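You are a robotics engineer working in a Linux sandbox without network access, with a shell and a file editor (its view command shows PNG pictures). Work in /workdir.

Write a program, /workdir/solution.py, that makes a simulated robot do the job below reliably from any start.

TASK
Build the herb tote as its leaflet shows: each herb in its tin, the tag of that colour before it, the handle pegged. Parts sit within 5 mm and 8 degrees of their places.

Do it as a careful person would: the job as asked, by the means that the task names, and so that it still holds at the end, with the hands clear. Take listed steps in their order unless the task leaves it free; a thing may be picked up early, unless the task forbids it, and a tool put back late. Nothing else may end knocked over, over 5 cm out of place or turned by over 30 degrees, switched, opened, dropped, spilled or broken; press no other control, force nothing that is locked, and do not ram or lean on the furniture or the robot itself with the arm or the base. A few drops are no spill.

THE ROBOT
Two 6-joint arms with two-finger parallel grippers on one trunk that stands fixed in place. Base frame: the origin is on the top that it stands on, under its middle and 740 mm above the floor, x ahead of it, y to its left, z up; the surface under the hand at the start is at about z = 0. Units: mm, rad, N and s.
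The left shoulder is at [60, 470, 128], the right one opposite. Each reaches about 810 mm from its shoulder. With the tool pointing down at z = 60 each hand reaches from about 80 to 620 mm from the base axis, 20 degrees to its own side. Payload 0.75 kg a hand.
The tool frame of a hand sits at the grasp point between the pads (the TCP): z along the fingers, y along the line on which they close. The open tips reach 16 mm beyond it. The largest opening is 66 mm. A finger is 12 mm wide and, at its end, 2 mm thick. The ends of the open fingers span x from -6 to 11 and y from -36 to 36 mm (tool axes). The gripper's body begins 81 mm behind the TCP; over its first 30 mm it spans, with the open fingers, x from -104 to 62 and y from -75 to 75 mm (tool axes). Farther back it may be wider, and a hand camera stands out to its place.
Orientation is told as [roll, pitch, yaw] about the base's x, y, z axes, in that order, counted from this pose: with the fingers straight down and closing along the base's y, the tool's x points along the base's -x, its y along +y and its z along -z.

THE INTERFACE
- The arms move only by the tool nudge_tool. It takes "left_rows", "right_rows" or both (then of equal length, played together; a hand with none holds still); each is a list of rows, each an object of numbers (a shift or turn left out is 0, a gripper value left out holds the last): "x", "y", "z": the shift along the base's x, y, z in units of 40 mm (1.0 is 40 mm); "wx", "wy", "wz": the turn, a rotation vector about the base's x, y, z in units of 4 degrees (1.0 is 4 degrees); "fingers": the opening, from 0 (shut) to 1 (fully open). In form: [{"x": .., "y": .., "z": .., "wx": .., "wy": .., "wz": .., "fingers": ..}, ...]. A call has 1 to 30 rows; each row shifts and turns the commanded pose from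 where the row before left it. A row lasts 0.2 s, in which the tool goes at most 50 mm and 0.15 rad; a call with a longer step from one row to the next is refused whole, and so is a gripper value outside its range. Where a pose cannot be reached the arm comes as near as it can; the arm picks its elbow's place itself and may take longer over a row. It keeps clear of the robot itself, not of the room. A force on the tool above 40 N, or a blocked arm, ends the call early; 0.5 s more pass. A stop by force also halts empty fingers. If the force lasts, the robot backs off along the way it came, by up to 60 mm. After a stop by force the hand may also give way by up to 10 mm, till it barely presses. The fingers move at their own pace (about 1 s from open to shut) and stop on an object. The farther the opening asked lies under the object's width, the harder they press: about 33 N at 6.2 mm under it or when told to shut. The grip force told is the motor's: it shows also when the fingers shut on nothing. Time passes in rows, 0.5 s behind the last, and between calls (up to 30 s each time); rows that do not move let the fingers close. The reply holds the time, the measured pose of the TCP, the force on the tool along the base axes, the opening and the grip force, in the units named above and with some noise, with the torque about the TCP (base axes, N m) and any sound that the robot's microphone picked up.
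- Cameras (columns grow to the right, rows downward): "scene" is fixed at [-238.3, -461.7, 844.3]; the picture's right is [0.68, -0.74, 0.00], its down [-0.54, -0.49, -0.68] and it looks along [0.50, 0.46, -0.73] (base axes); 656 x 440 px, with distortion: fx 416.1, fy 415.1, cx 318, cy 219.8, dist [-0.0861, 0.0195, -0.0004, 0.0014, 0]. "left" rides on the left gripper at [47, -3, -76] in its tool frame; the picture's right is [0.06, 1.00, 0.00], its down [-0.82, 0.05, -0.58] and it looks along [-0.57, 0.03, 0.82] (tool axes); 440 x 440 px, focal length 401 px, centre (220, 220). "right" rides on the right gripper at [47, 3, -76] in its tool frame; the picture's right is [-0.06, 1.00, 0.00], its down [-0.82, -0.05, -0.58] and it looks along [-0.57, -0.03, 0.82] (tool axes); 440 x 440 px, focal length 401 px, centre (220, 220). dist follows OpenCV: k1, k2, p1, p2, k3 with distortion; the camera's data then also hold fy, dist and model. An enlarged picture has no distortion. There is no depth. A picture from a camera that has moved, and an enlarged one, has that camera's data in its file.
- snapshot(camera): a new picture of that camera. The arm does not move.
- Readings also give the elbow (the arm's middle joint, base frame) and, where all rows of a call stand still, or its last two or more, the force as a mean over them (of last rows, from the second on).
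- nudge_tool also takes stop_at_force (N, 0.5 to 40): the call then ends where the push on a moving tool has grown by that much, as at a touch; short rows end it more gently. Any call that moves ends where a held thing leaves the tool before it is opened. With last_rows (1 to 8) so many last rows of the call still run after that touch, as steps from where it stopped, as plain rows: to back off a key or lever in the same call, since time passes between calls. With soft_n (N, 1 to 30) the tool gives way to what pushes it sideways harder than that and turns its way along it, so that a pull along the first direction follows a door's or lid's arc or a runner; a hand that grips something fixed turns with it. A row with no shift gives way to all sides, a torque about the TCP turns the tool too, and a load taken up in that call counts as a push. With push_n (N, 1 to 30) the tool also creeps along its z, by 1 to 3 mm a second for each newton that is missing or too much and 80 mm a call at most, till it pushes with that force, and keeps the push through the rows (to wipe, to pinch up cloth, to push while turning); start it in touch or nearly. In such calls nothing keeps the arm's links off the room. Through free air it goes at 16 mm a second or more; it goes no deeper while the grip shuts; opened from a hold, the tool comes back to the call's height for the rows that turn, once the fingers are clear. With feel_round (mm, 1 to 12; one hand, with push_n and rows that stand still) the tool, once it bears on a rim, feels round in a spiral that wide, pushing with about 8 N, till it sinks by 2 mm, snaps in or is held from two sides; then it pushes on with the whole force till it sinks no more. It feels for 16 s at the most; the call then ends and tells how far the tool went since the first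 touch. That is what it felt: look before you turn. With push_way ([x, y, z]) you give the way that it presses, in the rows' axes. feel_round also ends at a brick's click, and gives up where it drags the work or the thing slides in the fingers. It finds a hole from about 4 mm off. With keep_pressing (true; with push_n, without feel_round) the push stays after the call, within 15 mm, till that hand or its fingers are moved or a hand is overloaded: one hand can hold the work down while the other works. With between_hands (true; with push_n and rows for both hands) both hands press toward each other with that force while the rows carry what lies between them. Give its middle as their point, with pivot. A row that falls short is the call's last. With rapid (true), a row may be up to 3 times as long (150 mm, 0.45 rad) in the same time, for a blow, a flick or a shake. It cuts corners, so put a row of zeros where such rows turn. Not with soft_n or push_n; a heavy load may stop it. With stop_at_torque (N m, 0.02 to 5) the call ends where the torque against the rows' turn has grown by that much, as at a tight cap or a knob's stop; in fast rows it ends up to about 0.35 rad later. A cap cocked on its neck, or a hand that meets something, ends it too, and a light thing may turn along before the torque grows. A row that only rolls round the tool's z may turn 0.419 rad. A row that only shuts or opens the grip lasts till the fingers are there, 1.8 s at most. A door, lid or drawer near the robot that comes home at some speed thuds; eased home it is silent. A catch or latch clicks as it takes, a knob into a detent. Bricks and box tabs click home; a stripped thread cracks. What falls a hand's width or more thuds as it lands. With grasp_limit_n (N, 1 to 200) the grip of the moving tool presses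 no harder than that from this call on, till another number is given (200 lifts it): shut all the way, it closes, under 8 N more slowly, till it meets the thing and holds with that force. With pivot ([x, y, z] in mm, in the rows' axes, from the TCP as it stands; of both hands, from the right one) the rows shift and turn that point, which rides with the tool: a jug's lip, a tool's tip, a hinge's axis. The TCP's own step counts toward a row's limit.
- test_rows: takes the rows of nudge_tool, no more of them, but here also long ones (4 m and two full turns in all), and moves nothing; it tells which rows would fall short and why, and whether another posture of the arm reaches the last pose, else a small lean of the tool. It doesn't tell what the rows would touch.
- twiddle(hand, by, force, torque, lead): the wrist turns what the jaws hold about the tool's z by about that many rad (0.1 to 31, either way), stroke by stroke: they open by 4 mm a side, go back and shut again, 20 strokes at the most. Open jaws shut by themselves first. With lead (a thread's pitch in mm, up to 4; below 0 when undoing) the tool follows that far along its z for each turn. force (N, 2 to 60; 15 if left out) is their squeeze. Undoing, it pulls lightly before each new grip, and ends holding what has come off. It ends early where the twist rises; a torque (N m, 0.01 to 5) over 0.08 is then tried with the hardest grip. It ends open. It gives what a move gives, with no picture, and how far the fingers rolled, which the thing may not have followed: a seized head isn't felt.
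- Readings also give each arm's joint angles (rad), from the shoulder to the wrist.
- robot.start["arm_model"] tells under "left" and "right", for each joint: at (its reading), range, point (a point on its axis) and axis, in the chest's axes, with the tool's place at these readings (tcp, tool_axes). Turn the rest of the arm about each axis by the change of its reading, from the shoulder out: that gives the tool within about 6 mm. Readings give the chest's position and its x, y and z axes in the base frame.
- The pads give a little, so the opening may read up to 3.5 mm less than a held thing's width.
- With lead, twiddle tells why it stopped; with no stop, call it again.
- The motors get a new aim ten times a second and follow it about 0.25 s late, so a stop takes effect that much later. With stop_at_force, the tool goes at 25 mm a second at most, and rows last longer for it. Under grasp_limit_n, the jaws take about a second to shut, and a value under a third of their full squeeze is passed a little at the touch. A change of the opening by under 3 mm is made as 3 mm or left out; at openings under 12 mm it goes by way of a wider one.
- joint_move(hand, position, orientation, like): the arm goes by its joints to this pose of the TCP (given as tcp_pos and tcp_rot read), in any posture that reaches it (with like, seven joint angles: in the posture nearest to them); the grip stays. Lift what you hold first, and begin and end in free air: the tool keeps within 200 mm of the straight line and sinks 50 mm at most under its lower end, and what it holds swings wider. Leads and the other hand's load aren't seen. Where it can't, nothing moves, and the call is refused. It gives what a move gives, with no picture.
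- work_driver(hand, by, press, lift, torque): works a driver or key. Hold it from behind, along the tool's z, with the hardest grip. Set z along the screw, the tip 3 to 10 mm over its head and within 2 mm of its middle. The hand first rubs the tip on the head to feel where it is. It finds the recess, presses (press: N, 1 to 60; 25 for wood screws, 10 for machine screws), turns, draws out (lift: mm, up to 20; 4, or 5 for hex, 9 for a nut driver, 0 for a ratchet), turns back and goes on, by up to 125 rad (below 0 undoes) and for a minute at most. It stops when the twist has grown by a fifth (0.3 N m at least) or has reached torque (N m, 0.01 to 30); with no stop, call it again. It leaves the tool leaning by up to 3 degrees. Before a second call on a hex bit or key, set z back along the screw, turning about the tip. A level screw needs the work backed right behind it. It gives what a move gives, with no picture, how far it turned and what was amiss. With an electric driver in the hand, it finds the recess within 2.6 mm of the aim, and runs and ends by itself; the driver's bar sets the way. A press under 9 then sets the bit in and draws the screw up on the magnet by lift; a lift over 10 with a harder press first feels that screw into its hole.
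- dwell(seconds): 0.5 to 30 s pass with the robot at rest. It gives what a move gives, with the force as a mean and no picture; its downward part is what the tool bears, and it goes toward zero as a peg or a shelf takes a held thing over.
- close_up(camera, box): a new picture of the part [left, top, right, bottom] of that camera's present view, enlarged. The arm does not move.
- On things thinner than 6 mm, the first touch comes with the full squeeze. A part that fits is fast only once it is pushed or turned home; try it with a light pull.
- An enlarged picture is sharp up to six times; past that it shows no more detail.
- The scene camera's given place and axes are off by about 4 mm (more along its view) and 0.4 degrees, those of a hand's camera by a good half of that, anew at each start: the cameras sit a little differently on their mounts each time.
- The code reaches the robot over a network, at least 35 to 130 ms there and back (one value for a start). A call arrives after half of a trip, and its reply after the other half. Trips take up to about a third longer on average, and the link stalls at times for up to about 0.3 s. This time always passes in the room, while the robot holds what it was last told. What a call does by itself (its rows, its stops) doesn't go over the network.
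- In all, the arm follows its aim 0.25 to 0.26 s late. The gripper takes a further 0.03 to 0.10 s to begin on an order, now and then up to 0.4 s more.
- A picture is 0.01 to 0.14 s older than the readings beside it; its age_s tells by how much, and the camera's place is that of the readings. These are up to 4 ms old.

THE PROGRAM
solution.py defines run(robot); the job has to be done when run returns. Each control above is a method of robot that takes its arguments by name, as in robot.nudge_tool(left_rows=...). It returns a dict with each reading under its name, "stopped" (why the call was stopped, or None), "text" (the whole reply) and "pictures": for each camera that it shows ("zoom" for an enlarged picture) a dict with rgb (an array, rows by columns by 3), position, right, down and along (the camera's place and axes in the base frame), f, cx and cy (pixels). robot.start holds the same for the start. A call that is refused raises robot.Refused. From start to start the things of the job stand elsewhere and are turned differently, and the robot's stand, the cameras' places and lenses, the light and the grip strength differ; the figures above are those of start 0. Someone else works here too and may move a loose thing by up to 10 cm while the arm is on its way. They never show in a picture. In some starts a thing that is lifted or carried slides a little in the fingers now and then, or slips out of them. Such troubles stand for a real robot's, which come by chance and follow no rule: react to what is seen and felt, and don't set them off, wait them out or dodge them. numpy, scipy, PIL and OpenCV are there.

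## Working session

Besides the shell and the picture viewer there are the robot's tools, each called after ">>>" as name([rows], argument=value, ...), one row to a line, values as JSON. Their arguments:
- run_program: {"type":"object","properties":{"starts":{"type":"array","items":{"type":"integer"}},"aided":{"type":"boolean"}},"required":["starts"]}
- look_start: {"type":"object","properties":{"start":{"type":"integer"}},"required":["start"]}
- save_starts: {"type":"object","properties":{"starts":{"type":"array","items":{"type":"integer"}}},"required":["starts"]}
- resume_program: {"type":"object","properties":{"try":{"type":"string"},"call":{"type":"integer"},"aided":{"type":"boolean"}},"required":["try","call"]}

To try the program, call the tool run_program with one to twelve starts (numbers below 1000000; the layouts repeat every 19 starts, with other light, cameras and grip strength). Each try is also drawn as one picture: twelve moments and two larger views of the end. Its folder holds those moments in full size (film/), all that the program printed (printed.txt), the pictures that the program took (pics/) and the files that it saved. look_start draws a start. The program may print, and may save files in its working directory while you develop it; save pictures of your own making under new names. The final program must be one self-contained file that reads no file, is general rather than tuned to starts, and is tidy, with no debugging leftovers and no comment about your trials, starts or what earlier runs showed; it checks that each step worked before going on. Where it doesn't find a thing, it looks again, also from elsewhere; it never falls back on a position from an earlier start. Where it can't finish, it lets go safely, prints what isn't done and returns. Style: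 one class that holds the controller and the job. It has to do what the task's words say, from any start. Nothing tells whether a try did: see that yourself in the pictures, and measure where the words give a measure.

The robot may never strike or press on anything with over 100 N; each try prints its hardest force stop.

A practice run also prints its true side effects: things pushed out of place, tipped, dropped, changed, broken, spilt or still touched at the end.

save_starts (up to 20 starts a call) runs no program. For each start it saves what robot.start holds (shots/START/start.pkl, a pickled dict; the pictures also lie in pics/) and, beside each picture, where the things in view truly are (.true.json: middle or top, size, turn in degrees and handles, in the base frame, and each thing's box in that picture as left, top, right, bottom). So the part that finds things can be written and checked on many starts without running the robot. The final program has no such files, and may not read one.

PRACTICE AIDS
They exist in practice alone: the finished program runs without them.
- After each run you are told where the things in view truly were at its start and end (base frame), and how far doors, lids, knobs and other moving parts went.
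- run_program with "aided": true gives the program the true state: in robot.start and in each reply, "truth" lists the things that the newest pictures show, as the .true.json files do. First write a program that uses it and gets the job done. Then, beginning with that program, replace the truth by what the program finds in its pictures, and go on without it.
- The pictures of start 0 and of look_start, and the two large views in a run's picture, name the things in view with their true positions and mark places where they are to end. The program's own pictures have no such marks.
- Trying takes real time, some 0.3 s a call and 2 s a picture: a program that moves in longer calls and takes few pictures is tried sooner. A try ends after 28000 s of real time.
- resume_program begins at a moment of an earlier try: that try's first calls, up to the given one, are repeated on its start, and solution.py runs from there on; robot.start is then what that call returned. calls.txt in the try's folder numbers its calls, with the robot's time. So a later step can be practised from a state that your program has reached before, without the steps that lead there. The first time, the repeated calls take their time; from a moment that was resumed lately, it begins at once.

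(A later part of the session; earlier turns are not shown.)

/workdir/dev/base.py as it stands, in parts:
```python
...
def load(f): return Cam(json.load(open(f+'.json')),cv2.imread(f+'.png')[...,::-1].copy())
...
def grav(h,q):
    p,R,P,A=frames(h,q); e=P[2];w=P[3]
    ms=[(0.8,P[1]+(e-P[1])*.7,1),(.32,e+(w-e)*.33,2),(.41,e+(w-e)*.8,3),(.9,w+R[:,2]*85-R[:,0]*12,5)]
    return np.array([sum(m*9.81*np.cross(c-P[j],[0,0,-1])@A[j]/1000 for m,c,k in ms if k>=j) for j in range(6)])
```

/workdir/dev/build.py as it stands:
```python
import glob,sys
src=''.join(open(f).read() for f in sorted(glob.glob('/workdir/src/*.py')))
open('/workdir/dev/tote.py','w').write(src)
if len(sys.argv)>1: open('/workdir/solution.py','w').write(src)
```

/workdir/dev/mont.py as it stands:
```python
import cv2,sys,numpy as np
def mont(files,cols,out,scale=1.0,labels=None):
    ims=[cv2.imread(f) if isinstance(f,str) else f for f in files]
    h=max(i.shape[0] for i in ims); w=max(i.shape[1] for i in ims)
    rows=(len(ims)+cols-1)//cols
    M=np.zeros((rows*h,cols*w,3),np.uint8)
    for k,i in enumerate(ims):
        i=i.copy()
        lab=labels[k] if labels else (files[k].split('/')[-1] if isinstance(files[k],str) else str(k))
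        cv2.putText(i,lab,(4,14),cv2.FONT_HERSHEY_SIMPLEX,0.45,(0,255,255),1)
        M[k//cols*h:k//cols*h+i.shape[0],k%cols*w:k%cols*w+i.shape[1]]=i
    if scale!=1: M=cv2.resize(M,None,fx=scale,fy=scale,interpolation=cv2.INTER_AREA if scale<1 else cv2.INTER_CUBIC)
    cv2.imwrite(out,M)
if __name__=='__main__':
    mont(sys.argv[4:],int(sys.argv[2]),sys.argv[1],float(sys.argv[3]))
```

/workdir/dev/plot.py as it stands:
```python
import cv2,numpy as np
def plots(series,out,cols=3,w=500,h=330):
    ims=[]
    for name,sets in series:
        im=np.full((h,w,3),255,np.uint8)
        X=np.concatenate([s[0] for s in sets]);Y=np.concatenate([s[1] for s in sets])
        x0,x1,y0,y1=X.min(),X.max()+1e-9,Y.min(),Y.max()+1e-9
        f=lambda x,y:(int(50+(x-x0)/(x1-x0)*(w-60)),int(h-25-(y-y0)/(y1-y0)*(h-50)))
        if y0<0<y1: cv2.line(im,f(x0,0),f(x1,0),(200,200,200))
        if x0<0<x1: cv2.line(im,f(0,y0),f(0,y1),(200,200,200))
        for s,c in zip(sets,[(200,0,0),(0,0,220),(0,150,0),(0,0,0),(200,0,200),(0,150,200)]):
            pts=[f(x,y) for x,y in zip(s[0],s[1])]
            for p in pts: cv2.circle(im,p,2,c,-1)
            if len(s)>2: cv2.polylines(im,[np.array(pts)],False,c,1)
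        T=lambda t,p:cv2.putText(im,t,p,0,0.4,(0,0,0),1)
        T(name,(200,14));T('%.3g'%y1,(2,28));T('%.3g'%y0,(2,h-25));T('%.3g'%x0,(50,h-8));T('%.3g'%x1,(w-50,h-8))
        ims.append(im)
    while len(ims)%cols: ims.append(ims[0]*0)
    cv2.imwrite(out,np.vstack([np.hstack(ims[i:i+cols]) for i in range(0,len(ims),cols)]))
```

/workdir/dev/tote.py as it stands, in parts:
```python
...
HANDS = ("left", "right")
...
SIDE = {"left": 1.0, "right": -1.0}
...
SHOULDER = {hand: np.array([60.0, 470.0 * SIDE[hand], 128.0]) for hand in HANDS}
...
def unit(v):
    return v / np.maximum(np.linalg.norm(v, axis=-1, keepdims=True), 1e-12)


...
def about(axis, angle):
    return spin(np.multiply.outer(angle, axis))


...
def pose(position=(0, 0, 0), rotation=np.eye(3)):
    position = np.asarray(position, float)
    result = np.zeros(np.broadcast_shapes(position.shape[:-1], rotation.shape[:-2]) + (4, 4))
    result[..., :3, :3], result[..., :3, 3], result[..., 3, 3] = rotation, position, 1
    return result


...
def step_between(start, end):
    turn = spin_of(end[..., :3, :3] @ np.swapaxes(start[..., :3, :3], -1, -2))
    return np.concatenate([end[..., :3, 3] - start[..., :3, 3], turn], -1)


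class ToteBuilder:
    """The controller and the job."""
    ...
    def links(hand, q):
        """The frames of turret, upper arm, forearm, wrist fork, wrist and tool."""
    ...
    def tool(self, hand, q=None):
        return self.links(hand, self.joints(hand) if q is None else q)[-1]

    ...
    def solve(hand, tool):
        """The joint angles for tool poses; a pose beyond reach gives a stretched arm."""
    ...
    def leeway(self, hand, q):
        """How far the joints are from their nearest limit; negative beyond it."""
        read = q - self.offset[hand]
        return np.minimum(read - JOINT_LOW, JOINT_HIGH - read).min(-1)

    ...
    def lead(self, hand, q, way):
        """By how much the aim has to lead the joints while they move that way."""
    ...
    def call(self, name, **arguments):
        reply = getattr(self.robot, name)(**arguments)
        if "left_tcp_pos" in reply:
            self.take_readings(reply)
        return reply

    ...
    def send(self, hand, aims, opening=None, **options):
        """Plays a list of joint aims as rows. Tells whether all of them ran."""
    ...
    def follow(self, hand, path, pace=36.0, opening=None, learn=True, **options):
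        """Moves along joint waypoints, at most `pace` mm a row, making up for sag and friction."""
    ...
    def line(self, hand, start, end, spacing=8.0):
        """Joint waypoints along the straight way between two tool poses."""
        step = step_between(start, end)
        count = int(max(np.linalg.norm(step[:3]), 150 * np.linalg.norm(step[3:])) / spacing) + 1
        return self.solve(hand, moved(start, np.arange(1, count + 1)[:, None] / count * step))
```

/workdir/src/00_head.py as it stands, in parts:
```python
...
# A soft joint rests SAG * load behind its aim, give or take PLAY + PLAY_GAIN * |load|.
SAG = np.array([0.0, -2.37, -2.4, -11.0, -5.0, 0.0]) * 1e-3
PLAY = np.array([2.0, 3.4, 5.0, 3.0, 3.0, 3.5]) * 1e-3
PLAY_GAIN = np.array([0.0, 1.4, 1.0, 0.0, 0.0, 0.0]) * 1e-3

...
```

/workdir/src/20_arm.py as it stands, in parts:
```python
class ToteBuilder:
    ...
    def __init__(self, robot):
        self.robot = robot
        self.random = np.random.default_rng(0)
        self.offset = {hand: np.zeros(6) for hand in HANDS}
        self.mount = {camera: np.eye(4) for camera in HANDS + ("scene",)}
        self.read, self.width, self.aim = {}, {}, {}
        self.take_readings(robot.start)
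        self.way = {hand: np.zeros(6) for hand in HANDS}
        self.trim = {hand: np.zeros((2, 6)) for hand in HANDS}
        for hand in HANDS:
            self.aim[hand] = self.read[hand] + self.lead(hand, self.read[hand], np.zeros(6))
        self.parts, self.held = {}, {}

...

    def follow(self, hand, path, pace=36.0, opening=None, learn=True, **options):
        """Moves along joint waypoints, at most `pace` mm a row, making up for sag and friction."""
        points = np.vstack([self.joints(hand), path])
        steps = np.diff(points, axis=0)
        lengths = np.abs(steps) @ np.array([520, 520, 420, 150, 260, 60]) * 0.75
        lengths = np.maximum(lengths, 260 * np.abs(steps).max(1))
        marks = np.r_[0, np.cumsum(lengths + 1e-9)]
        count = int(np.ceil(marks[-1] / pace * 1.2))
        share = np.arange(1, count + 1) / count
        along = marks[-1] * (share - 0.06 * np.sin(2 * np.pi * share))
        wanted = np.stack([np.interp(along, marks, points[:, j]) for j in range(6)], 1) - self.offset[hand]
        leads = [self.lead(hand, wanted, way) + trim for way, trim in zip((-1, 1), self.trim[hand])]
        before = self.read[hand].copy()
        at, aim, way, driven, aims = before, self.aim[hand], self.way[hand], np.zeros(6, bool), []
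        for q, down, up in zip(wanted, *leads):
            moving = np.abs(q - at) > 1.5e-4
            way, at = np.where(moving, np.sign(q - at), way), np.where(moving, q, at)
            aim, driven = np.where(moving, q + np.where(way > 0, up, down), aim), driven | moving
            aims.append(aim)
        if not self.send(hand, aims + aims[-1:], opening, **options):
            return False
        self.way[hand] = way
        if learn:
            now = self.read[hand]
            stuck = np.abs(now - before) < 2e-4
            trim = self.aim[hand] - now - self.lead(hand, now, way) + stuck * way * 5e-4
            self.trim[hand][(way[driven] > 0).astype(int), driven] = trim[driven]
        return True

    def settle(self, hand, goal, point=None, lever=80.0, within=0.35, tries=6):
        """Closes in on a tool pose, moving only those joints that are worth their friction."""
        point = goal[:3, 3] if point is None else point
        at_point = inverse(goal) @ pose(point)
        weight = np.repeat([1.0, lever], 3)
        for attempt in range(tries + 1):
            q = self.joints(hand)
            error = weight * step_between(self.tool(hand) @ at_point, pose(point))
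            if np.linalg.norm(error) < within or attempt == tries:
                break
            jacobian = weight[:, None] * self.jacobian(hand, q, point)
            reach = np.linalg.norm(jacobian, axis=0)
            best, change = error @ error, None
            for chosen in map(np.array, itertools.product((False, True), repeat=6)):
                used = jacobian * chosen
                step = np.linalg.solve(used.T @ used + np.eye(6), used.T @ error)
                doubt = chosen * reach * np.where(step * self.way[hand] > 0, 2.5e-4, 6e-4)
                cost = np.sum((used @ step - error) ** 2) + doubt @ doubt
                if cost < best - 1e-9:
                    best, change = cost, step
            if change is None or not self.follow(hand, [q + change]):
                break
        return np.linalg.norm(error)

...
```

View /workdir/view/a.png

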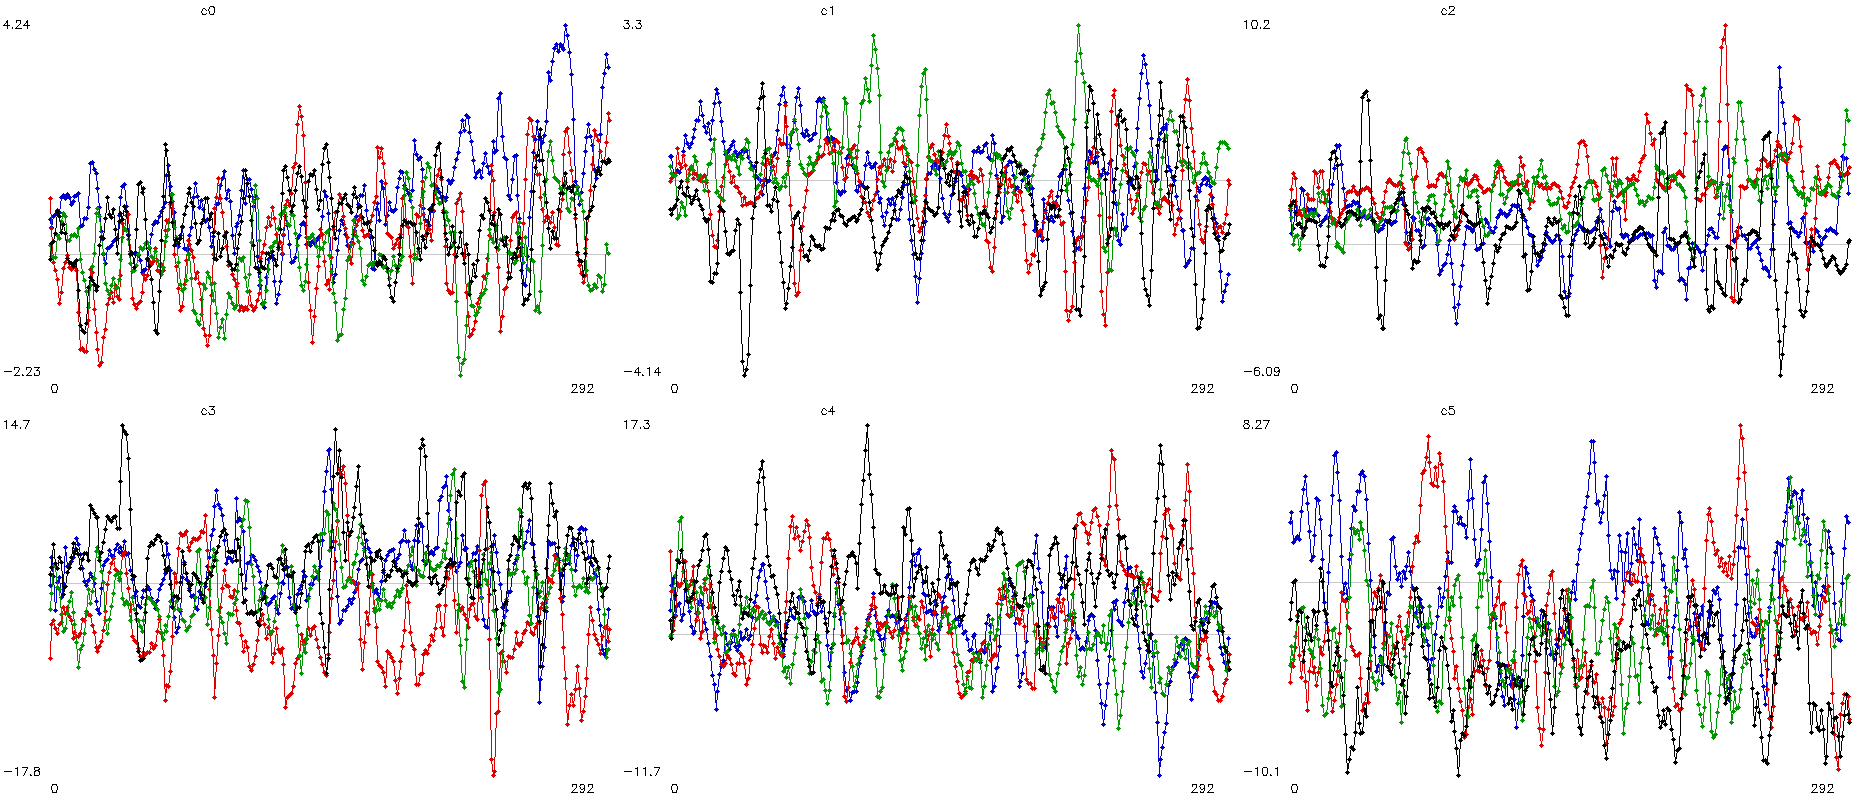

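```bash
cd /workdir; cat > solution.py <<'E'
import sys; sys.path.insert(0,'/workdir/dev')
from tote import *
import pickle
def run(robot):
    s=ToteBuilder(robot); log=[]; rng=np.random.default_rng(int(abs(robot.start['left_tcp_pos'][0]*10)))
    for h in HANDS:
        t=s.tool(h); s.follow(h,s.line(h,t,pose([0,0,380-t[2,3]])@t))
        q=np.array([.3*SIDE[h],-.5,1.6,0,1.7,0]); s.follow(h,[q]); T=s.tool(h,q)
        r=s.call('joint_move',hand=h,position=T[:3,3].tolist(),orientation=Rotation.from_matrix(T[:3,:3]@np.diag([-1,1,-1])).as_euler('xyz').tolist())
        s.aim[h]=q; print(r['text'][:200], 1e3*(q-s.read[h]))
    B=np.array([4,14,11,5,5,5])*1e-3
    for h in HANDS:
        n=0
        while n<20:
            p=np.array([rng.uniform(200,450),SIDE[h]*rng.uniform(-150,400),rng.uniform(330,380)])
            d=unit((p-SHOULDER[h])*[1,1,0]); az=np.arctan2(d[1],d[0])
            R=about(Z,az+rng.uniform(-.9,.9))@about(Y,-rng.uniform(0,1.3))@np.diag([-1.,1,-1])@about(Z,rng.uniform(-2.5,2.5))
            q=s.solve(h,pose(p,R))
            if s.leeway(h,q)<.12: continue
            n+=1
            def go(tag,aims):
                a0=s.aim[h].copy(); q0=s.read[h].copy(); ok=s.send(h,aims); log.append((tag,h,a0,s.aim[h].copy(),q0,s.read[h].copy(),ok))
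            go('big',list(np.linspace(s.aim[h],q,12))+[q])
            for k in range(3):
                a=q+rng.normal(size=6)*.025; go('step',[a,a])
            for k in range(2):
                a=q+rng.normal(size=6)*.025; go('d1',[a+B*2*(1-i/10)*(-1)**i for i in range(10)]+[a,a])
            for k in range(2):
                a=q+rng.normal(size=6)*.025; go('d2',[a+B*1.5*(1-i//2/7)*(-1)**(i//2) for i in range(14)]+[a,a])
            for k in range(2):
                a=q+rng.normal(size=6)*.025; go('slow',list(np.linspace(s.aim[h],a,8))+[a])
        s.follow(h,[np.array([.3*SIDE[h],-.5,1.6,0,1.7,0])])
    pickle.dump(log,open('log.pkl','wb'))
E
cat > /tmp/a.py <<'E'
import sys,pickle,glob; sys.path.insert(0,'/workdir/dev')
from tote import *
import base
from plot import plots
np.set_printoptions(precision=2,suppress=True,linewidth=200)
D=[]
for f in glob.glob('runs/009_*/log.pkl'):
    for tag,h,a0,a,q0,q,ok in pickle.load(open(f,'rb')):
        D.append((tag,f+h,base.grav(h,q),1e3*(q-q0),1e3*(a-q)))
P=[]
for j in range(6):
    S=[]
    for nm in ('big','step','slow','d1','d2'):
        d=[x for x in D if x[0]==nm and (abs(x[3][j])>4 or nm[0]=='d')]
        g=np.array([x[2][j] for x in d]);s=np.sign([x[3][j] for x in d]);e=np.array([x[4][j] for x in d])
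        A=np.c_[np.ones(len(g)),g,s,s*abs(g)]
        if j in (0,5): A[:,1]=0;A[:,3]=0
        c=np.linalg.lstsq(A,e,rcond=1e-6)[0]; r=e-A@c
        print(j,nm,len(d),c,'rms %.2f'%np.std(r),'mad %.2f'%(1.48*np.median(abs(r))))
        if j in(0,5): g=np.array([x[3][j] for x in d])
        if nm in('step','slow'): S+=[(g[s>0],e[s>0]),(g[s<0],e[s<0])]
        if nm=='d1': S+=[(g,e)]
    P.append(('j%d'%j,S))
plots(P,'view/a.png',3,620,400)
E
```

```text
(no output)
```

>>> run_program(starts=[5])

```text
start 5: the program ran to its end; ended at 1108 s after 414 calls; force stops 0; side effects: none; picture: runs/009_start5/film.png
truly, at the start (base frame, mm): pine tote floor middle [299.0, 104.0, 18.0], turned -93.0 degrees; four-hole tin holder middle [269.0, 435.0, 8.0], turned -90.0 degrees; green end board middle [469.0, 510.0, 115.0], turned -90.0 degrees; pine slat middle [403.0, 103.0, 22.0], turned -94.0 degrees; pink herb tag middle [319.0, 579.0, 10.0], turned 147.0 degrees; green end board middle [469.0, 445.0, 115.0], turned -90.0 degrees; pine slat middle [443.0, 100.0, 22.0], turned -94.0 degrees; chive plug middle [366.0, -320.0, 74.0], turned -147.0 degrees; basil plug middle [73.0, -60.0, 63.0], turned -94.0 degrees; blue herb tin middle [244.0, -135.0, 40.0], turned -50.0 degrees; tote handle middle [483.0, 97.0, 26.0], turned -94.0 degrees; blue herb tag middle [200.0, 327.0, 8.0], turned -103.0 degrees; red wooden peg middle [429.0, 574.0, 20.0], turned 114.0 degrees; purple sage plug middle [521.0, -186.0, 66.0], turned -43.0 degrees; red wooden peg middle [493.0, 314.0, 20.0], turned 168.0 degrees; yellow herb tin middle [107.0, -166.0, 40.0], turned -180.0 degrees
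truly, at the end (base frame, mm): pine tote floor middle [299.0, 104.0, 18.0], turned -93.0 degrees; four-hole tin holder middle [269.0, 435.0, 8.0], turned -90.0 degrees; green end board middle [469.0, 510.0, 115.0], turned -90.0 degrees; pine slat middle [403.0, 103.0, 22.0], turned -94.0 degrees; pink herb tag middle [319.0, 579.0, 10.0], turned 147.0 degrees; green end board middle [469.0, 445.0, 115.0], turned -90.0 degrees; pine slat middle [443.0, 100.0, 22.0], turned -94.0 degrees; basil plug middle [73.0, -60.0, 63.0], turned -94.0 degrees; blue herb tin middle [244.0, -135.0, 40.0], turned -50.0 degrees; tote handle middle [483.0, 97.0, 26.0], turned -94.0 degrees; blue herb tag middle [200.0, 327.0, 8.0], turned -103.0 degrees; red wooden peg middle [429.0, 574.0, 20.0], turned 114.0 degrees; purple sage plug middle [521.0, -186.0, 66.0], turned -43.0 degrees; red wooden peg middle [493.0, 314.0, 20.0], turned 168.0 degrees; yellow herb tin middle [107.0, -166.0, 40.0], turned -180.0 degrees; pink herb tin middle [266.0, -326.0, 40.0], turned -93.0 degrees
time: 8.6
left_tcp_pos: [292.1, 541.9, 365.6]
left_tcp_rot: [-0.001, -0.335, 0.301]
left_contact_force: [0.8, 1.0, 2.2]
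left_wrist_torque: [-0.03, 0.06, 0.0]
left_gripper_width: 66.0
left_finger_force [-1.31175468 -2.02978452 -4.67470307  1.11174592  0.11160339 -0.15130515]
time: 18.5
left_tcp_pos: [292.0, 542.4, 364.9]
left_tcp_rot: [0.001, -0.333, 0.298]
left_contact_force: [-0.5, -0.2, 0.2]
left_wrist_torque: [0.0, -0.04, 0.04]
left_gripper_width: 66.0
left_finger_for [ 3.42986588 -3.3000168  -1.97003347 -0.81952858 -1.32207201 -0.64510684]
```

```bash
cd /workdir; python3 /tmp/a.py
```

```text
0 big 40 [1.   0.   3.21 0.  ] rms 3.36 mad 3.11
0 step 105 [1.43 0.   1.61 0.  ] rms 4.71 mad 3.60
0 slow 73 [2.06 0.   2.54 0.  ] rms 4.44 mad 3.81
0 d1 80 [1.63 0.   0.07 0.  ] rms 3.66 mad 3.58
0 d2 80 [1.61 0.   0.22 0.  ] rms 3.81 mad 3.11
1 big 39 [-5.78 -2.37  4.44  1.28] rms 3.80 mad 3.06
1 step 71 [-4.57 -2.61  4.04  1.41] rms 4.52 mad 4.11
1 slow 57 [-2.77 -3.14  4.41  0.96] rms 3.73 mad 3.64
1 d1 80 [-4.34 -2.46  0.67 -0.11] rms 4.36 mad 4.46
1 d2 80 [-3.86 -2.8  -1.18  0.32] rms 3.91 mad 3.38
2 big 40 [-39.91   8.39  23.57  -4.04] rms 6.42 mad 6.97
2 step 94 [-25.77   5.36   5.33   0.13] rms 9.06 mad 8.81
2 slow 59 [-38.25   8.28 -16.28   5.16] rms 8.34 mad 8.63
2 d1 80 [-29.2    5.89   5.43  -1.08] rms 7.81 mad 6.78
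2 d2 80 [-25.13   5.17 -12.15   2.96] rms 8.48 mad 7.35
3 big 40 [ 0.49 -9.7   0.62  9.55] rms 5.53 mad 4.70
3 step 104 [ -0.95 -11.15   0.66   4.17] rms 5.13 mad 4.33
3 slow 73 [ -1.72 -12.09  -1.81  11.54] rms 8.63 mad 5.05
3 d1 80 [ -0.92 -10.98  -0.61   1.53] rms 5.98 mad 3.41
3 d2 80 [ -1.34 -12.12  -0.68  -0.58] rms 5.72 mad 3.51
4 big 38 [ 2.31 -8.48  6.1  -7.67] rms 4.79 mad 4.34
4 step 99 [  2.67 -12.02   2.72   0.4 ] rms 5.45 mad 4.56
4 slow 71 [  4.34 -13.44   1.77   1.42] rms 5.46 mad 5.09
4 d1 80 [  2.72 -10.23  -0.04  -1.92] rms 5.04 mad 4.28
4 d2 80 [  3.09 -13.32  -1.43   5.36] rms 5.23 mad 4.61
5 big 40 [0.45 0.   2.64 0.  ] rms 6.72 mad 6.57
5 step 101 [1.3  0.   1.75 0.  ] rms 7.45 mad 6.34
5 slow 75 [1.68 0.   0.47 0.  ] rms 9.57 mad 7.45
5 d1 80 [1.25 0.   0.53 0.  ] rms 7.96 mad 6.07
5 d2 80 [ 1.65  0.   -0.44  0.  ] rms 8.11 mad 6.68
```

View /workdir/view/a.png

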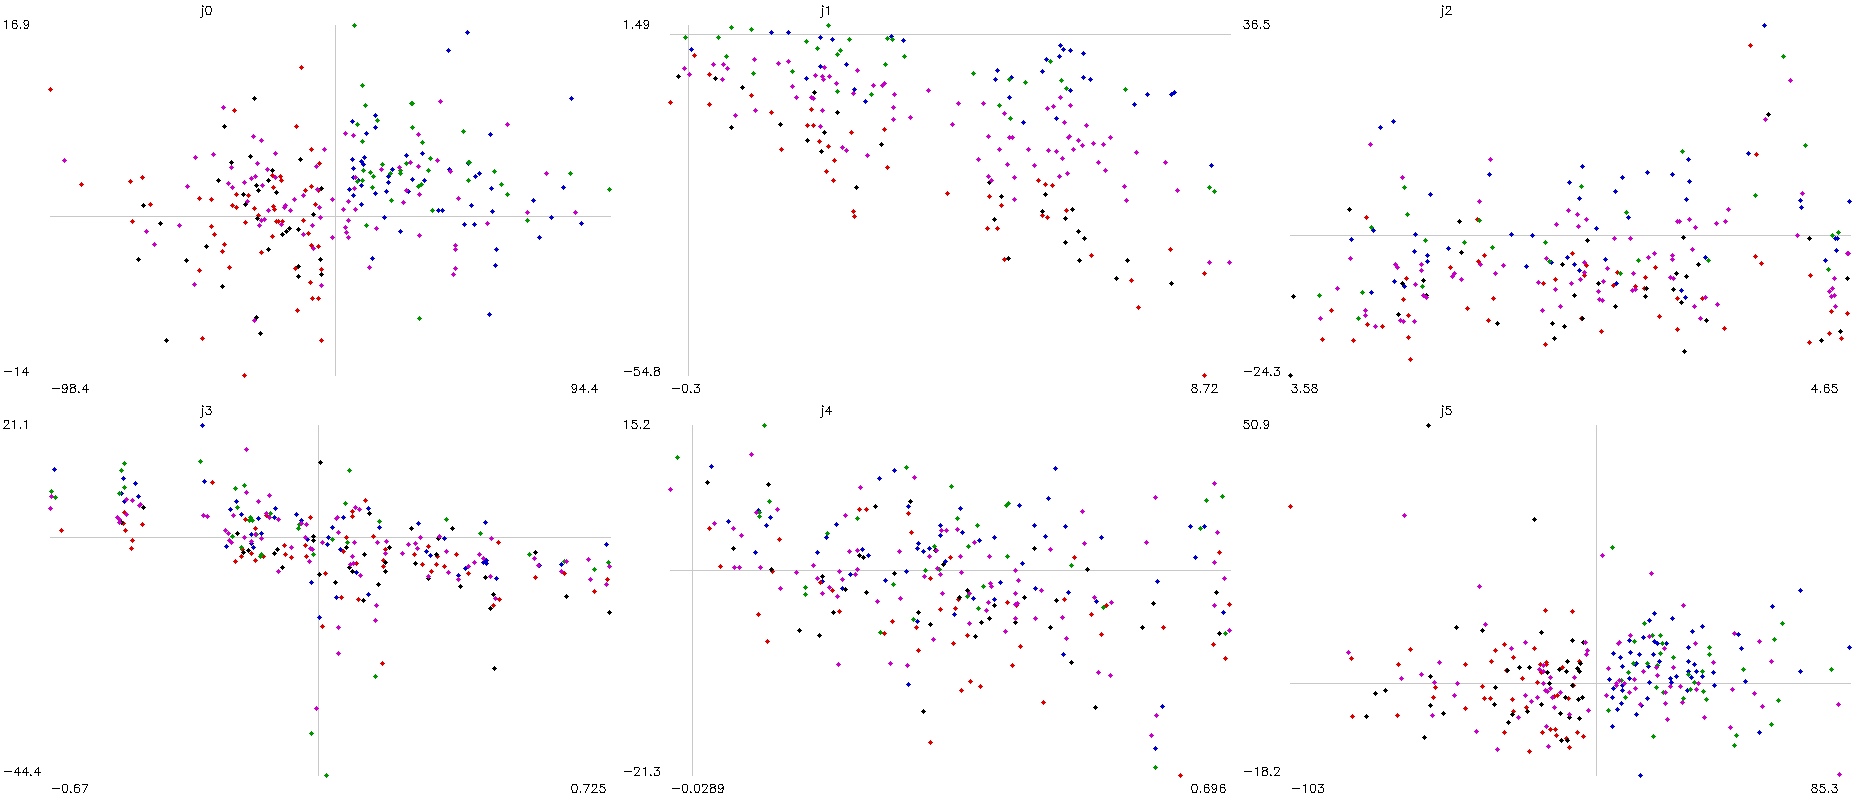

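```bash
cd /workdir; cat > /tmp/a.py <<'E'
import sys,pickle,glob; sys.path.insert(0,'/workdir/dev')
from tote import *
from plot import plots
np.set_printoptions(precision=2,suppress=True,linewidth=200)
b=ToteBuilder.__new__(ToteBuilder)
P=[[] for _ in range(6)]
L=pickle.load(open('runs/009_start5/log.pkl','rb'))
for hh in HANDS:
    E=[];n=[]
    for i,(tag,h,a0,a,q0,q,ok) in enumerate(L):
        if h!=hh or tag[0]!='d': continue
        E.append(step_between(b.links(h,q+b.lead(h,q,0))[-1],b.links(h,a)[-1])*[1,1,1,1e3,1e3,1e3]); n.append(i%200)
    E=np.array(E); print(E.std(0),np.diff(E.reshape(-1,4,6),axis=1).reshape(-1,6).std(0)/1.41)
    for j in range(6): P[j].append((np.array(n),E[:,j],1))
plots([('c%d'%j,P[j]) for j in range(6)],'view/a.png',3,620,400)
E
python3 /tmp/a.py
```

```text
[0.85 0.82 1.05 2.37 2.5  2.7 ] [0.53 0.45 0.77 2.12 2.26 2.3 ]
[0.76 1.08 1.16 2.35 2.49 3.05] [0.51 0.52 0.97 2.4  2.27 2.38]
```

View /workdir/view/a.png

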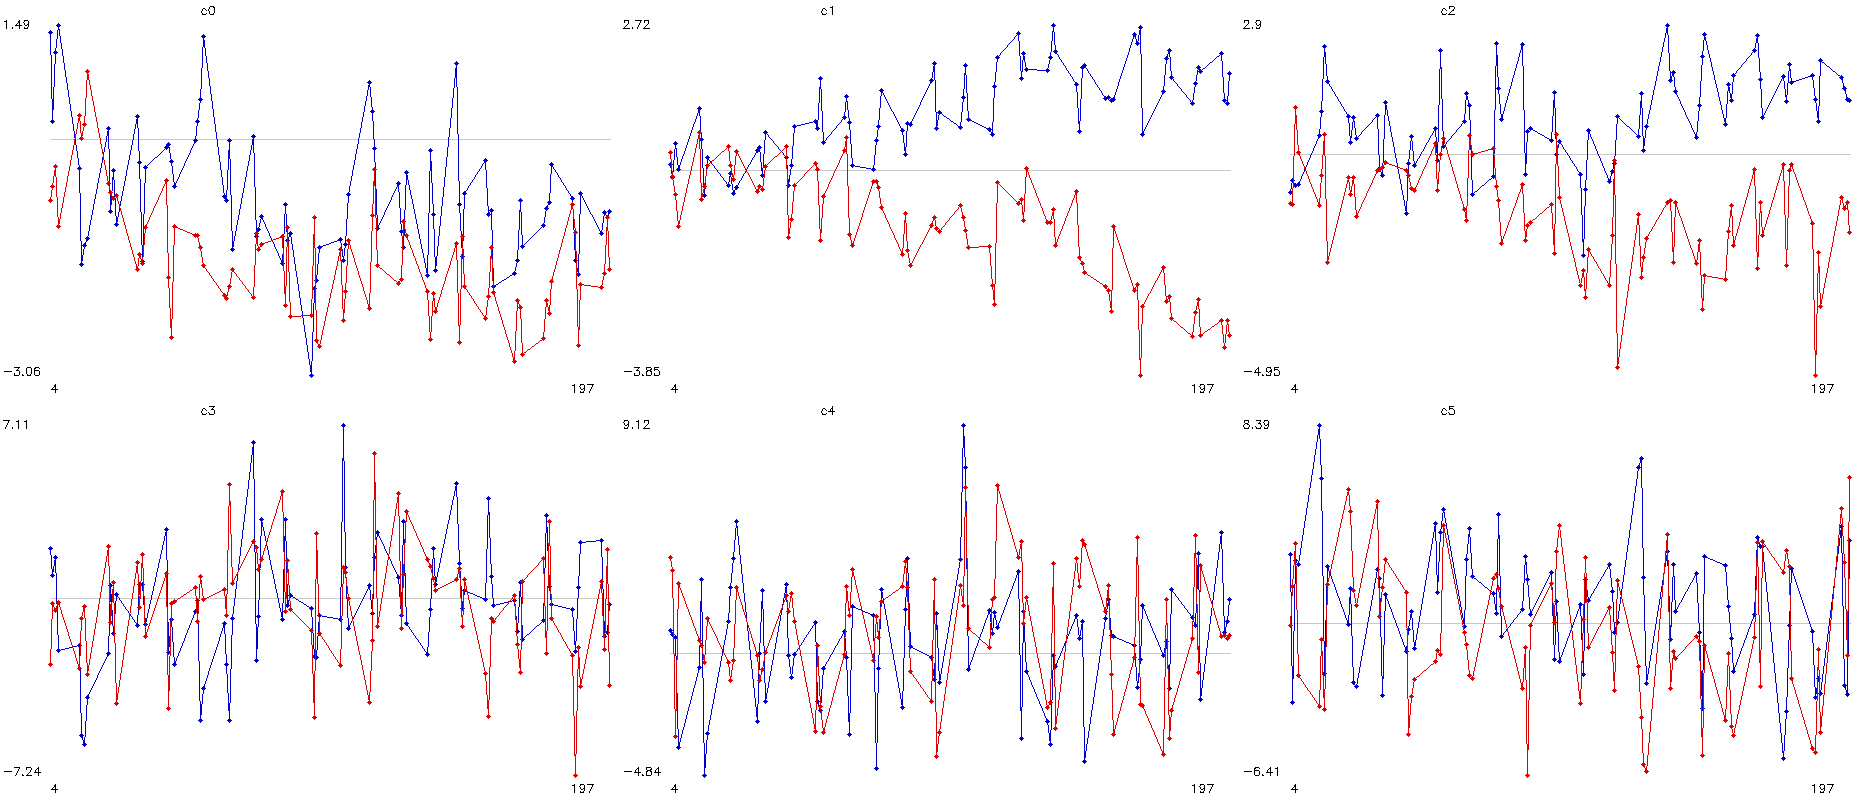

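```bash
cd /workdir; python3 - <<'E'
import re
p='src/00_head.py'; s=open(p).read()
s=s.replace("[0.0, -2.37, -2.4, -11.0, -5.0, 0.0]","[0.0, -2.6, -2.4, -11.0, -7.0, 0.0]").replace("[2.0, 3.4, 5.0, 3.0, 3.0, 3.5]","[2.3, 3.8, 4.5, 2.8, 3.0, 2.8]").replace("[0.0, 1.4, 1.0, 0.0, 0.0, 0.0]","[0.0, 1.4, 0.4, 0.0, 0.0, 0.0]")
open(p,'w').write(s)
p='src/20_arm.py'; s=open(p).read()
s=s.replace("        self.trim = {hand: np.zeros((2, 6)) for hand in HANDS}\n","")
s=s.replace("learn=True","learn=0.6")
s=s.replace("""        leads = [self.lead(hand, wanted, way) + trim for way, trim in zip((-1, 1), self.trim[hand])]
        before = self.read[hand].copy()
        at, aim, way, driven, aims = before, self.aim[hand], self.way[hand], np.zeros(6, bool), []
""","""        leads = [self.lead(hand, wanted, way) for way in (-1, 1)]
        at, aim, way, driven, aims = self.read[hand], self.aim[hand], self.way[hand], np.zeros(6, bool), []
""")
a=s.index("        if learn:\n"); b=s.index("    def settle")
s=s[:a]+"""        now = self.read[hand]
        self.aim[hand] = aim + learn * driven * (now + self.lead(hand, now, way) - aim)
        return True

"""+s[b:]
s=s.replace("lever=80.0, within=0.35, tries=6","lever=60.0, within=0.6, tries=6, loose=Z")
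s=s.replace("""        weight = np.repeat([1.0, lever], 3)
""","""        weight = np.diag(np.repeat([1.0, lever], 3))
        weight[:3, :3] -= 0.65 * np.outer(loose, loose)
""").replace("error = weight * step","error = weight @ step").replace("weight[:, None] * self.jac","weight @ self.jac")
s=s.replace("np.where(step * self.way[hand] > 0, 2.5e-4, 6e-4)","np.where(step * self.way[hand] > 0, 1.0e-3, 1.4e-3)")
open(p,'w').write(s)
E
python3 dev/build.py
cat > solution.py <<'E'
import sys; sys.path.insert(0,'/workdir/dev')
from tote import *
import pickle
class T(ToteBuilder):
    n=0
    def send(s,h,aims,*a,**k):
        s.n+=1; ok=super().send(h,aims,*a,**k)
        if not ok: print('fail')
        return ok
def run(robot):
    s=T(robot); rng=np.random.default_rng(1); R_=[]
    for h in HANDS:
        t=s.tool(h)
        s.follow(h,s.line(h,t,pose([0,0,380-t[2,3]])@t))
        s.follow(h,[np.array([.3*SIDE[h],-.5,1.6,0,1.7,0])])
    for h in HANDS:
        n=0
        while n<14:
            p=np.array([rng.uniform(200,400),SIDE[h]*rng.uniform(-120,350),rng.uniform(370,400)])
            d=unit((p-SHOULDER[h])*[1,1,0]); az=np.arctan2(d[1],d[0])
            R=about(Z,az+rng.uniform(-.6,.6))@about(Y,-rng.uniform(0,1.1))@np.diag([-1.,1,-1])@about(Z,rng.uniform(-2,2))
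            G=pose(p,R); G2=pose([0,0,-40])@G
            if min(s.leeway(h,s.solve(h,G)),s.leeway(h,s.solve(h,G2)))<.05: continue
            n+=1
            s.follow(h,[s.solve(h,G)]); e0=step_between(s.tool(h),G); k=s.n
            e=s.settle(h,G); out=[]; k1=s.n
            for i in range(4):
                Gi=pose([0,0,-10*(i+1)])@G; s.follow(h,[s.solve(h,Gi)],pace=6); out.append(np.linalg.norm(step_between(s.tool(h),Gi)[:2]))
            G3=pose([rng.normal()*1.5,rng.normal()*1.5,0])@G2; k2=s.n; e2=s.settle(h,G3)
            R_.append([np.linalg.norm(e0[:3]),e,k1-k,*out,e2,s.n-k2])
        s.follow(h,[np.array([.3*SIDE[h],-.5,1.6,0,1.7,0])])
    np.set_printoptions(precision=2,suppress=True,linewidth=150)
    print('first,settle,n,desc x4,corr,n'); print(np.percentile(R_,[25,50,75,100],axis=0))
E
```

```text
(no output)
```

>>> run_program(starts=[5])

```text
start 5: the program ran to its end; ended at 600 s after 322 calls; force stops 0; side effects: none; picture: runs/010_start5/film.png
truly, at the start (base frame, mm): pine tote floor middle [299.0, 104.0, 18.0], turned -93.0 degrees; four-hole tin holder middle [269.0, 435.0, 8.0], turned -90.0 degrees; green end board middle [469.0, 510.0, 115.0], turned -90.0 degrees; pine slat middle [403.0, 103.0, 22.0], turned -94.0 degrees; pink herb tag middle [319.0, 579.0, 10.0], turned 147.0 degrees; green end board middle [469.0, 445.0, 115.0], turned -90.0 degrees; pine slat middle [443.0, 100.0, 22.0], turned -94.0 degrees; chive plug middle [366.0, -320.0, 74.0], turned -147.0 degrees; basil plug middle [73.0, -60.0, 63.0], turned -94.0 degrees; blue herb tin middle [244.0, -135.0, 40.0], turned -50.0 degrees; tote handle middle [483.0, 97.0, 26.0], turned -94.0 degrees; blue herb tag middle [200.0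, 327.0, 8.0], turned -103.0 degrees; red wooden peg middle [429.0, 574.0, 20.0], turned 114.0 degrees; purple sage plug middle [521.0, -186.0, 66.0], turned -43.0 degrees; red wooden peg middle [493.0, 314.0, 20.0], turned 168.0 degrees; yellow herb tin middle [107.0, -166.0, 40.0], turned -180.0 degrees
truly, at the end (base frame, mm): pine tote floor middle [299.0, 104.0, 18.0], turned -93.0 degrees; four-hole tin holder middle [269.0, 435.0, 8.0], turned -90.0 degrees; green end board middle [469.0, 510.0, 115.0], turned -90.0 degrees; pine slat middle [403.0, 103.0, 22.0], turned -94.0 degrees; pink herb tag middle [319.0, 579.0, 10.0], turned 147.0 degrees; green end board middle [469.0, 445.0, 115.0], turned -90.0 degrees; pine slat middle [443.0, 100.0, 22.0], turned -94.0 degrees; basil plug middle [73.0, -60.0, 63.0], turned -94.0 degrees; blue herb tin middle [244.0, -135.0, 40.0], turned -50.0 degrees; tote handle middle [483.0, 97.0, 26.0], turned -94.0 degrees; blue herb tag middle [200.0, 327.0, 8.0], turned -103.0 degrees; red wooden peg middle [429.0, 574.0, 20.0], turned 114.0 degrees; purple sage plug middle [521.0, -186.0, 66.0], turned -43.0 degrees; red wooden peg middle [493.0, 314.0, 20.0], turned 168.0 degrees; yellow herb tin middle [107.0, -166.0, 40.0], turned -180.0 degrees; pink herb tin middle [266.0, -326.0, 40.0], turned -93.0 degrees
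first,settle,n,desc x4,corr,n
[[0.86 0.43 2.   0.34 0.42 0.28 0.32 0.39 1.  ]
 [1.25 0.54 4.   0.71 0.63 0.5  0.59 0.48 2.  ]
 [1.83 0.79 6.   1.04 0.89 0.68 0.78 0.53 3.25]
 [3.88 1.6  6.   2.28 1.24 1.38 1.13 1.02 6.  ]]
```

```bash
cd /workdir; ls runs/006_start24/pics/*.png | tr '\n' ' ' | sed 's#runs/006_start24/pics/##g'; python3 dev/mont.py view/a.png 6 0.72 $(ls runs/006_start24/pics/*.png | tail -n +4 | head -18)
```

```text
000_left.png 000_right.png 000_scene.png 007_left.png 008_zoom.png 011_left.png 012_zoom.png 013_zoom.png 015_left.png 016_zoom.png 018_left.png 019_zoom.png 022_left.png 023_zoom.png 025_left.png 026_zoom.png 032_right.png 033_zoom.png 034_zoom.png 038_right.png 039_zoom.png 042_right.png 043_zoom.png 044_zoom.png 051_right.png 052_zoom.png 053_zoom.png 054_left.png 057_right.png 058_zoom.png 059_zoom.png 060_left.png 062_right.png 063_zoom.png 064_zoom.png 065_left.png 068_right.png 069_zoom.png 070_zoom.png 071_left.png 075_right.png 076_zoom.png 077_zoom.png 078_left.png 
```

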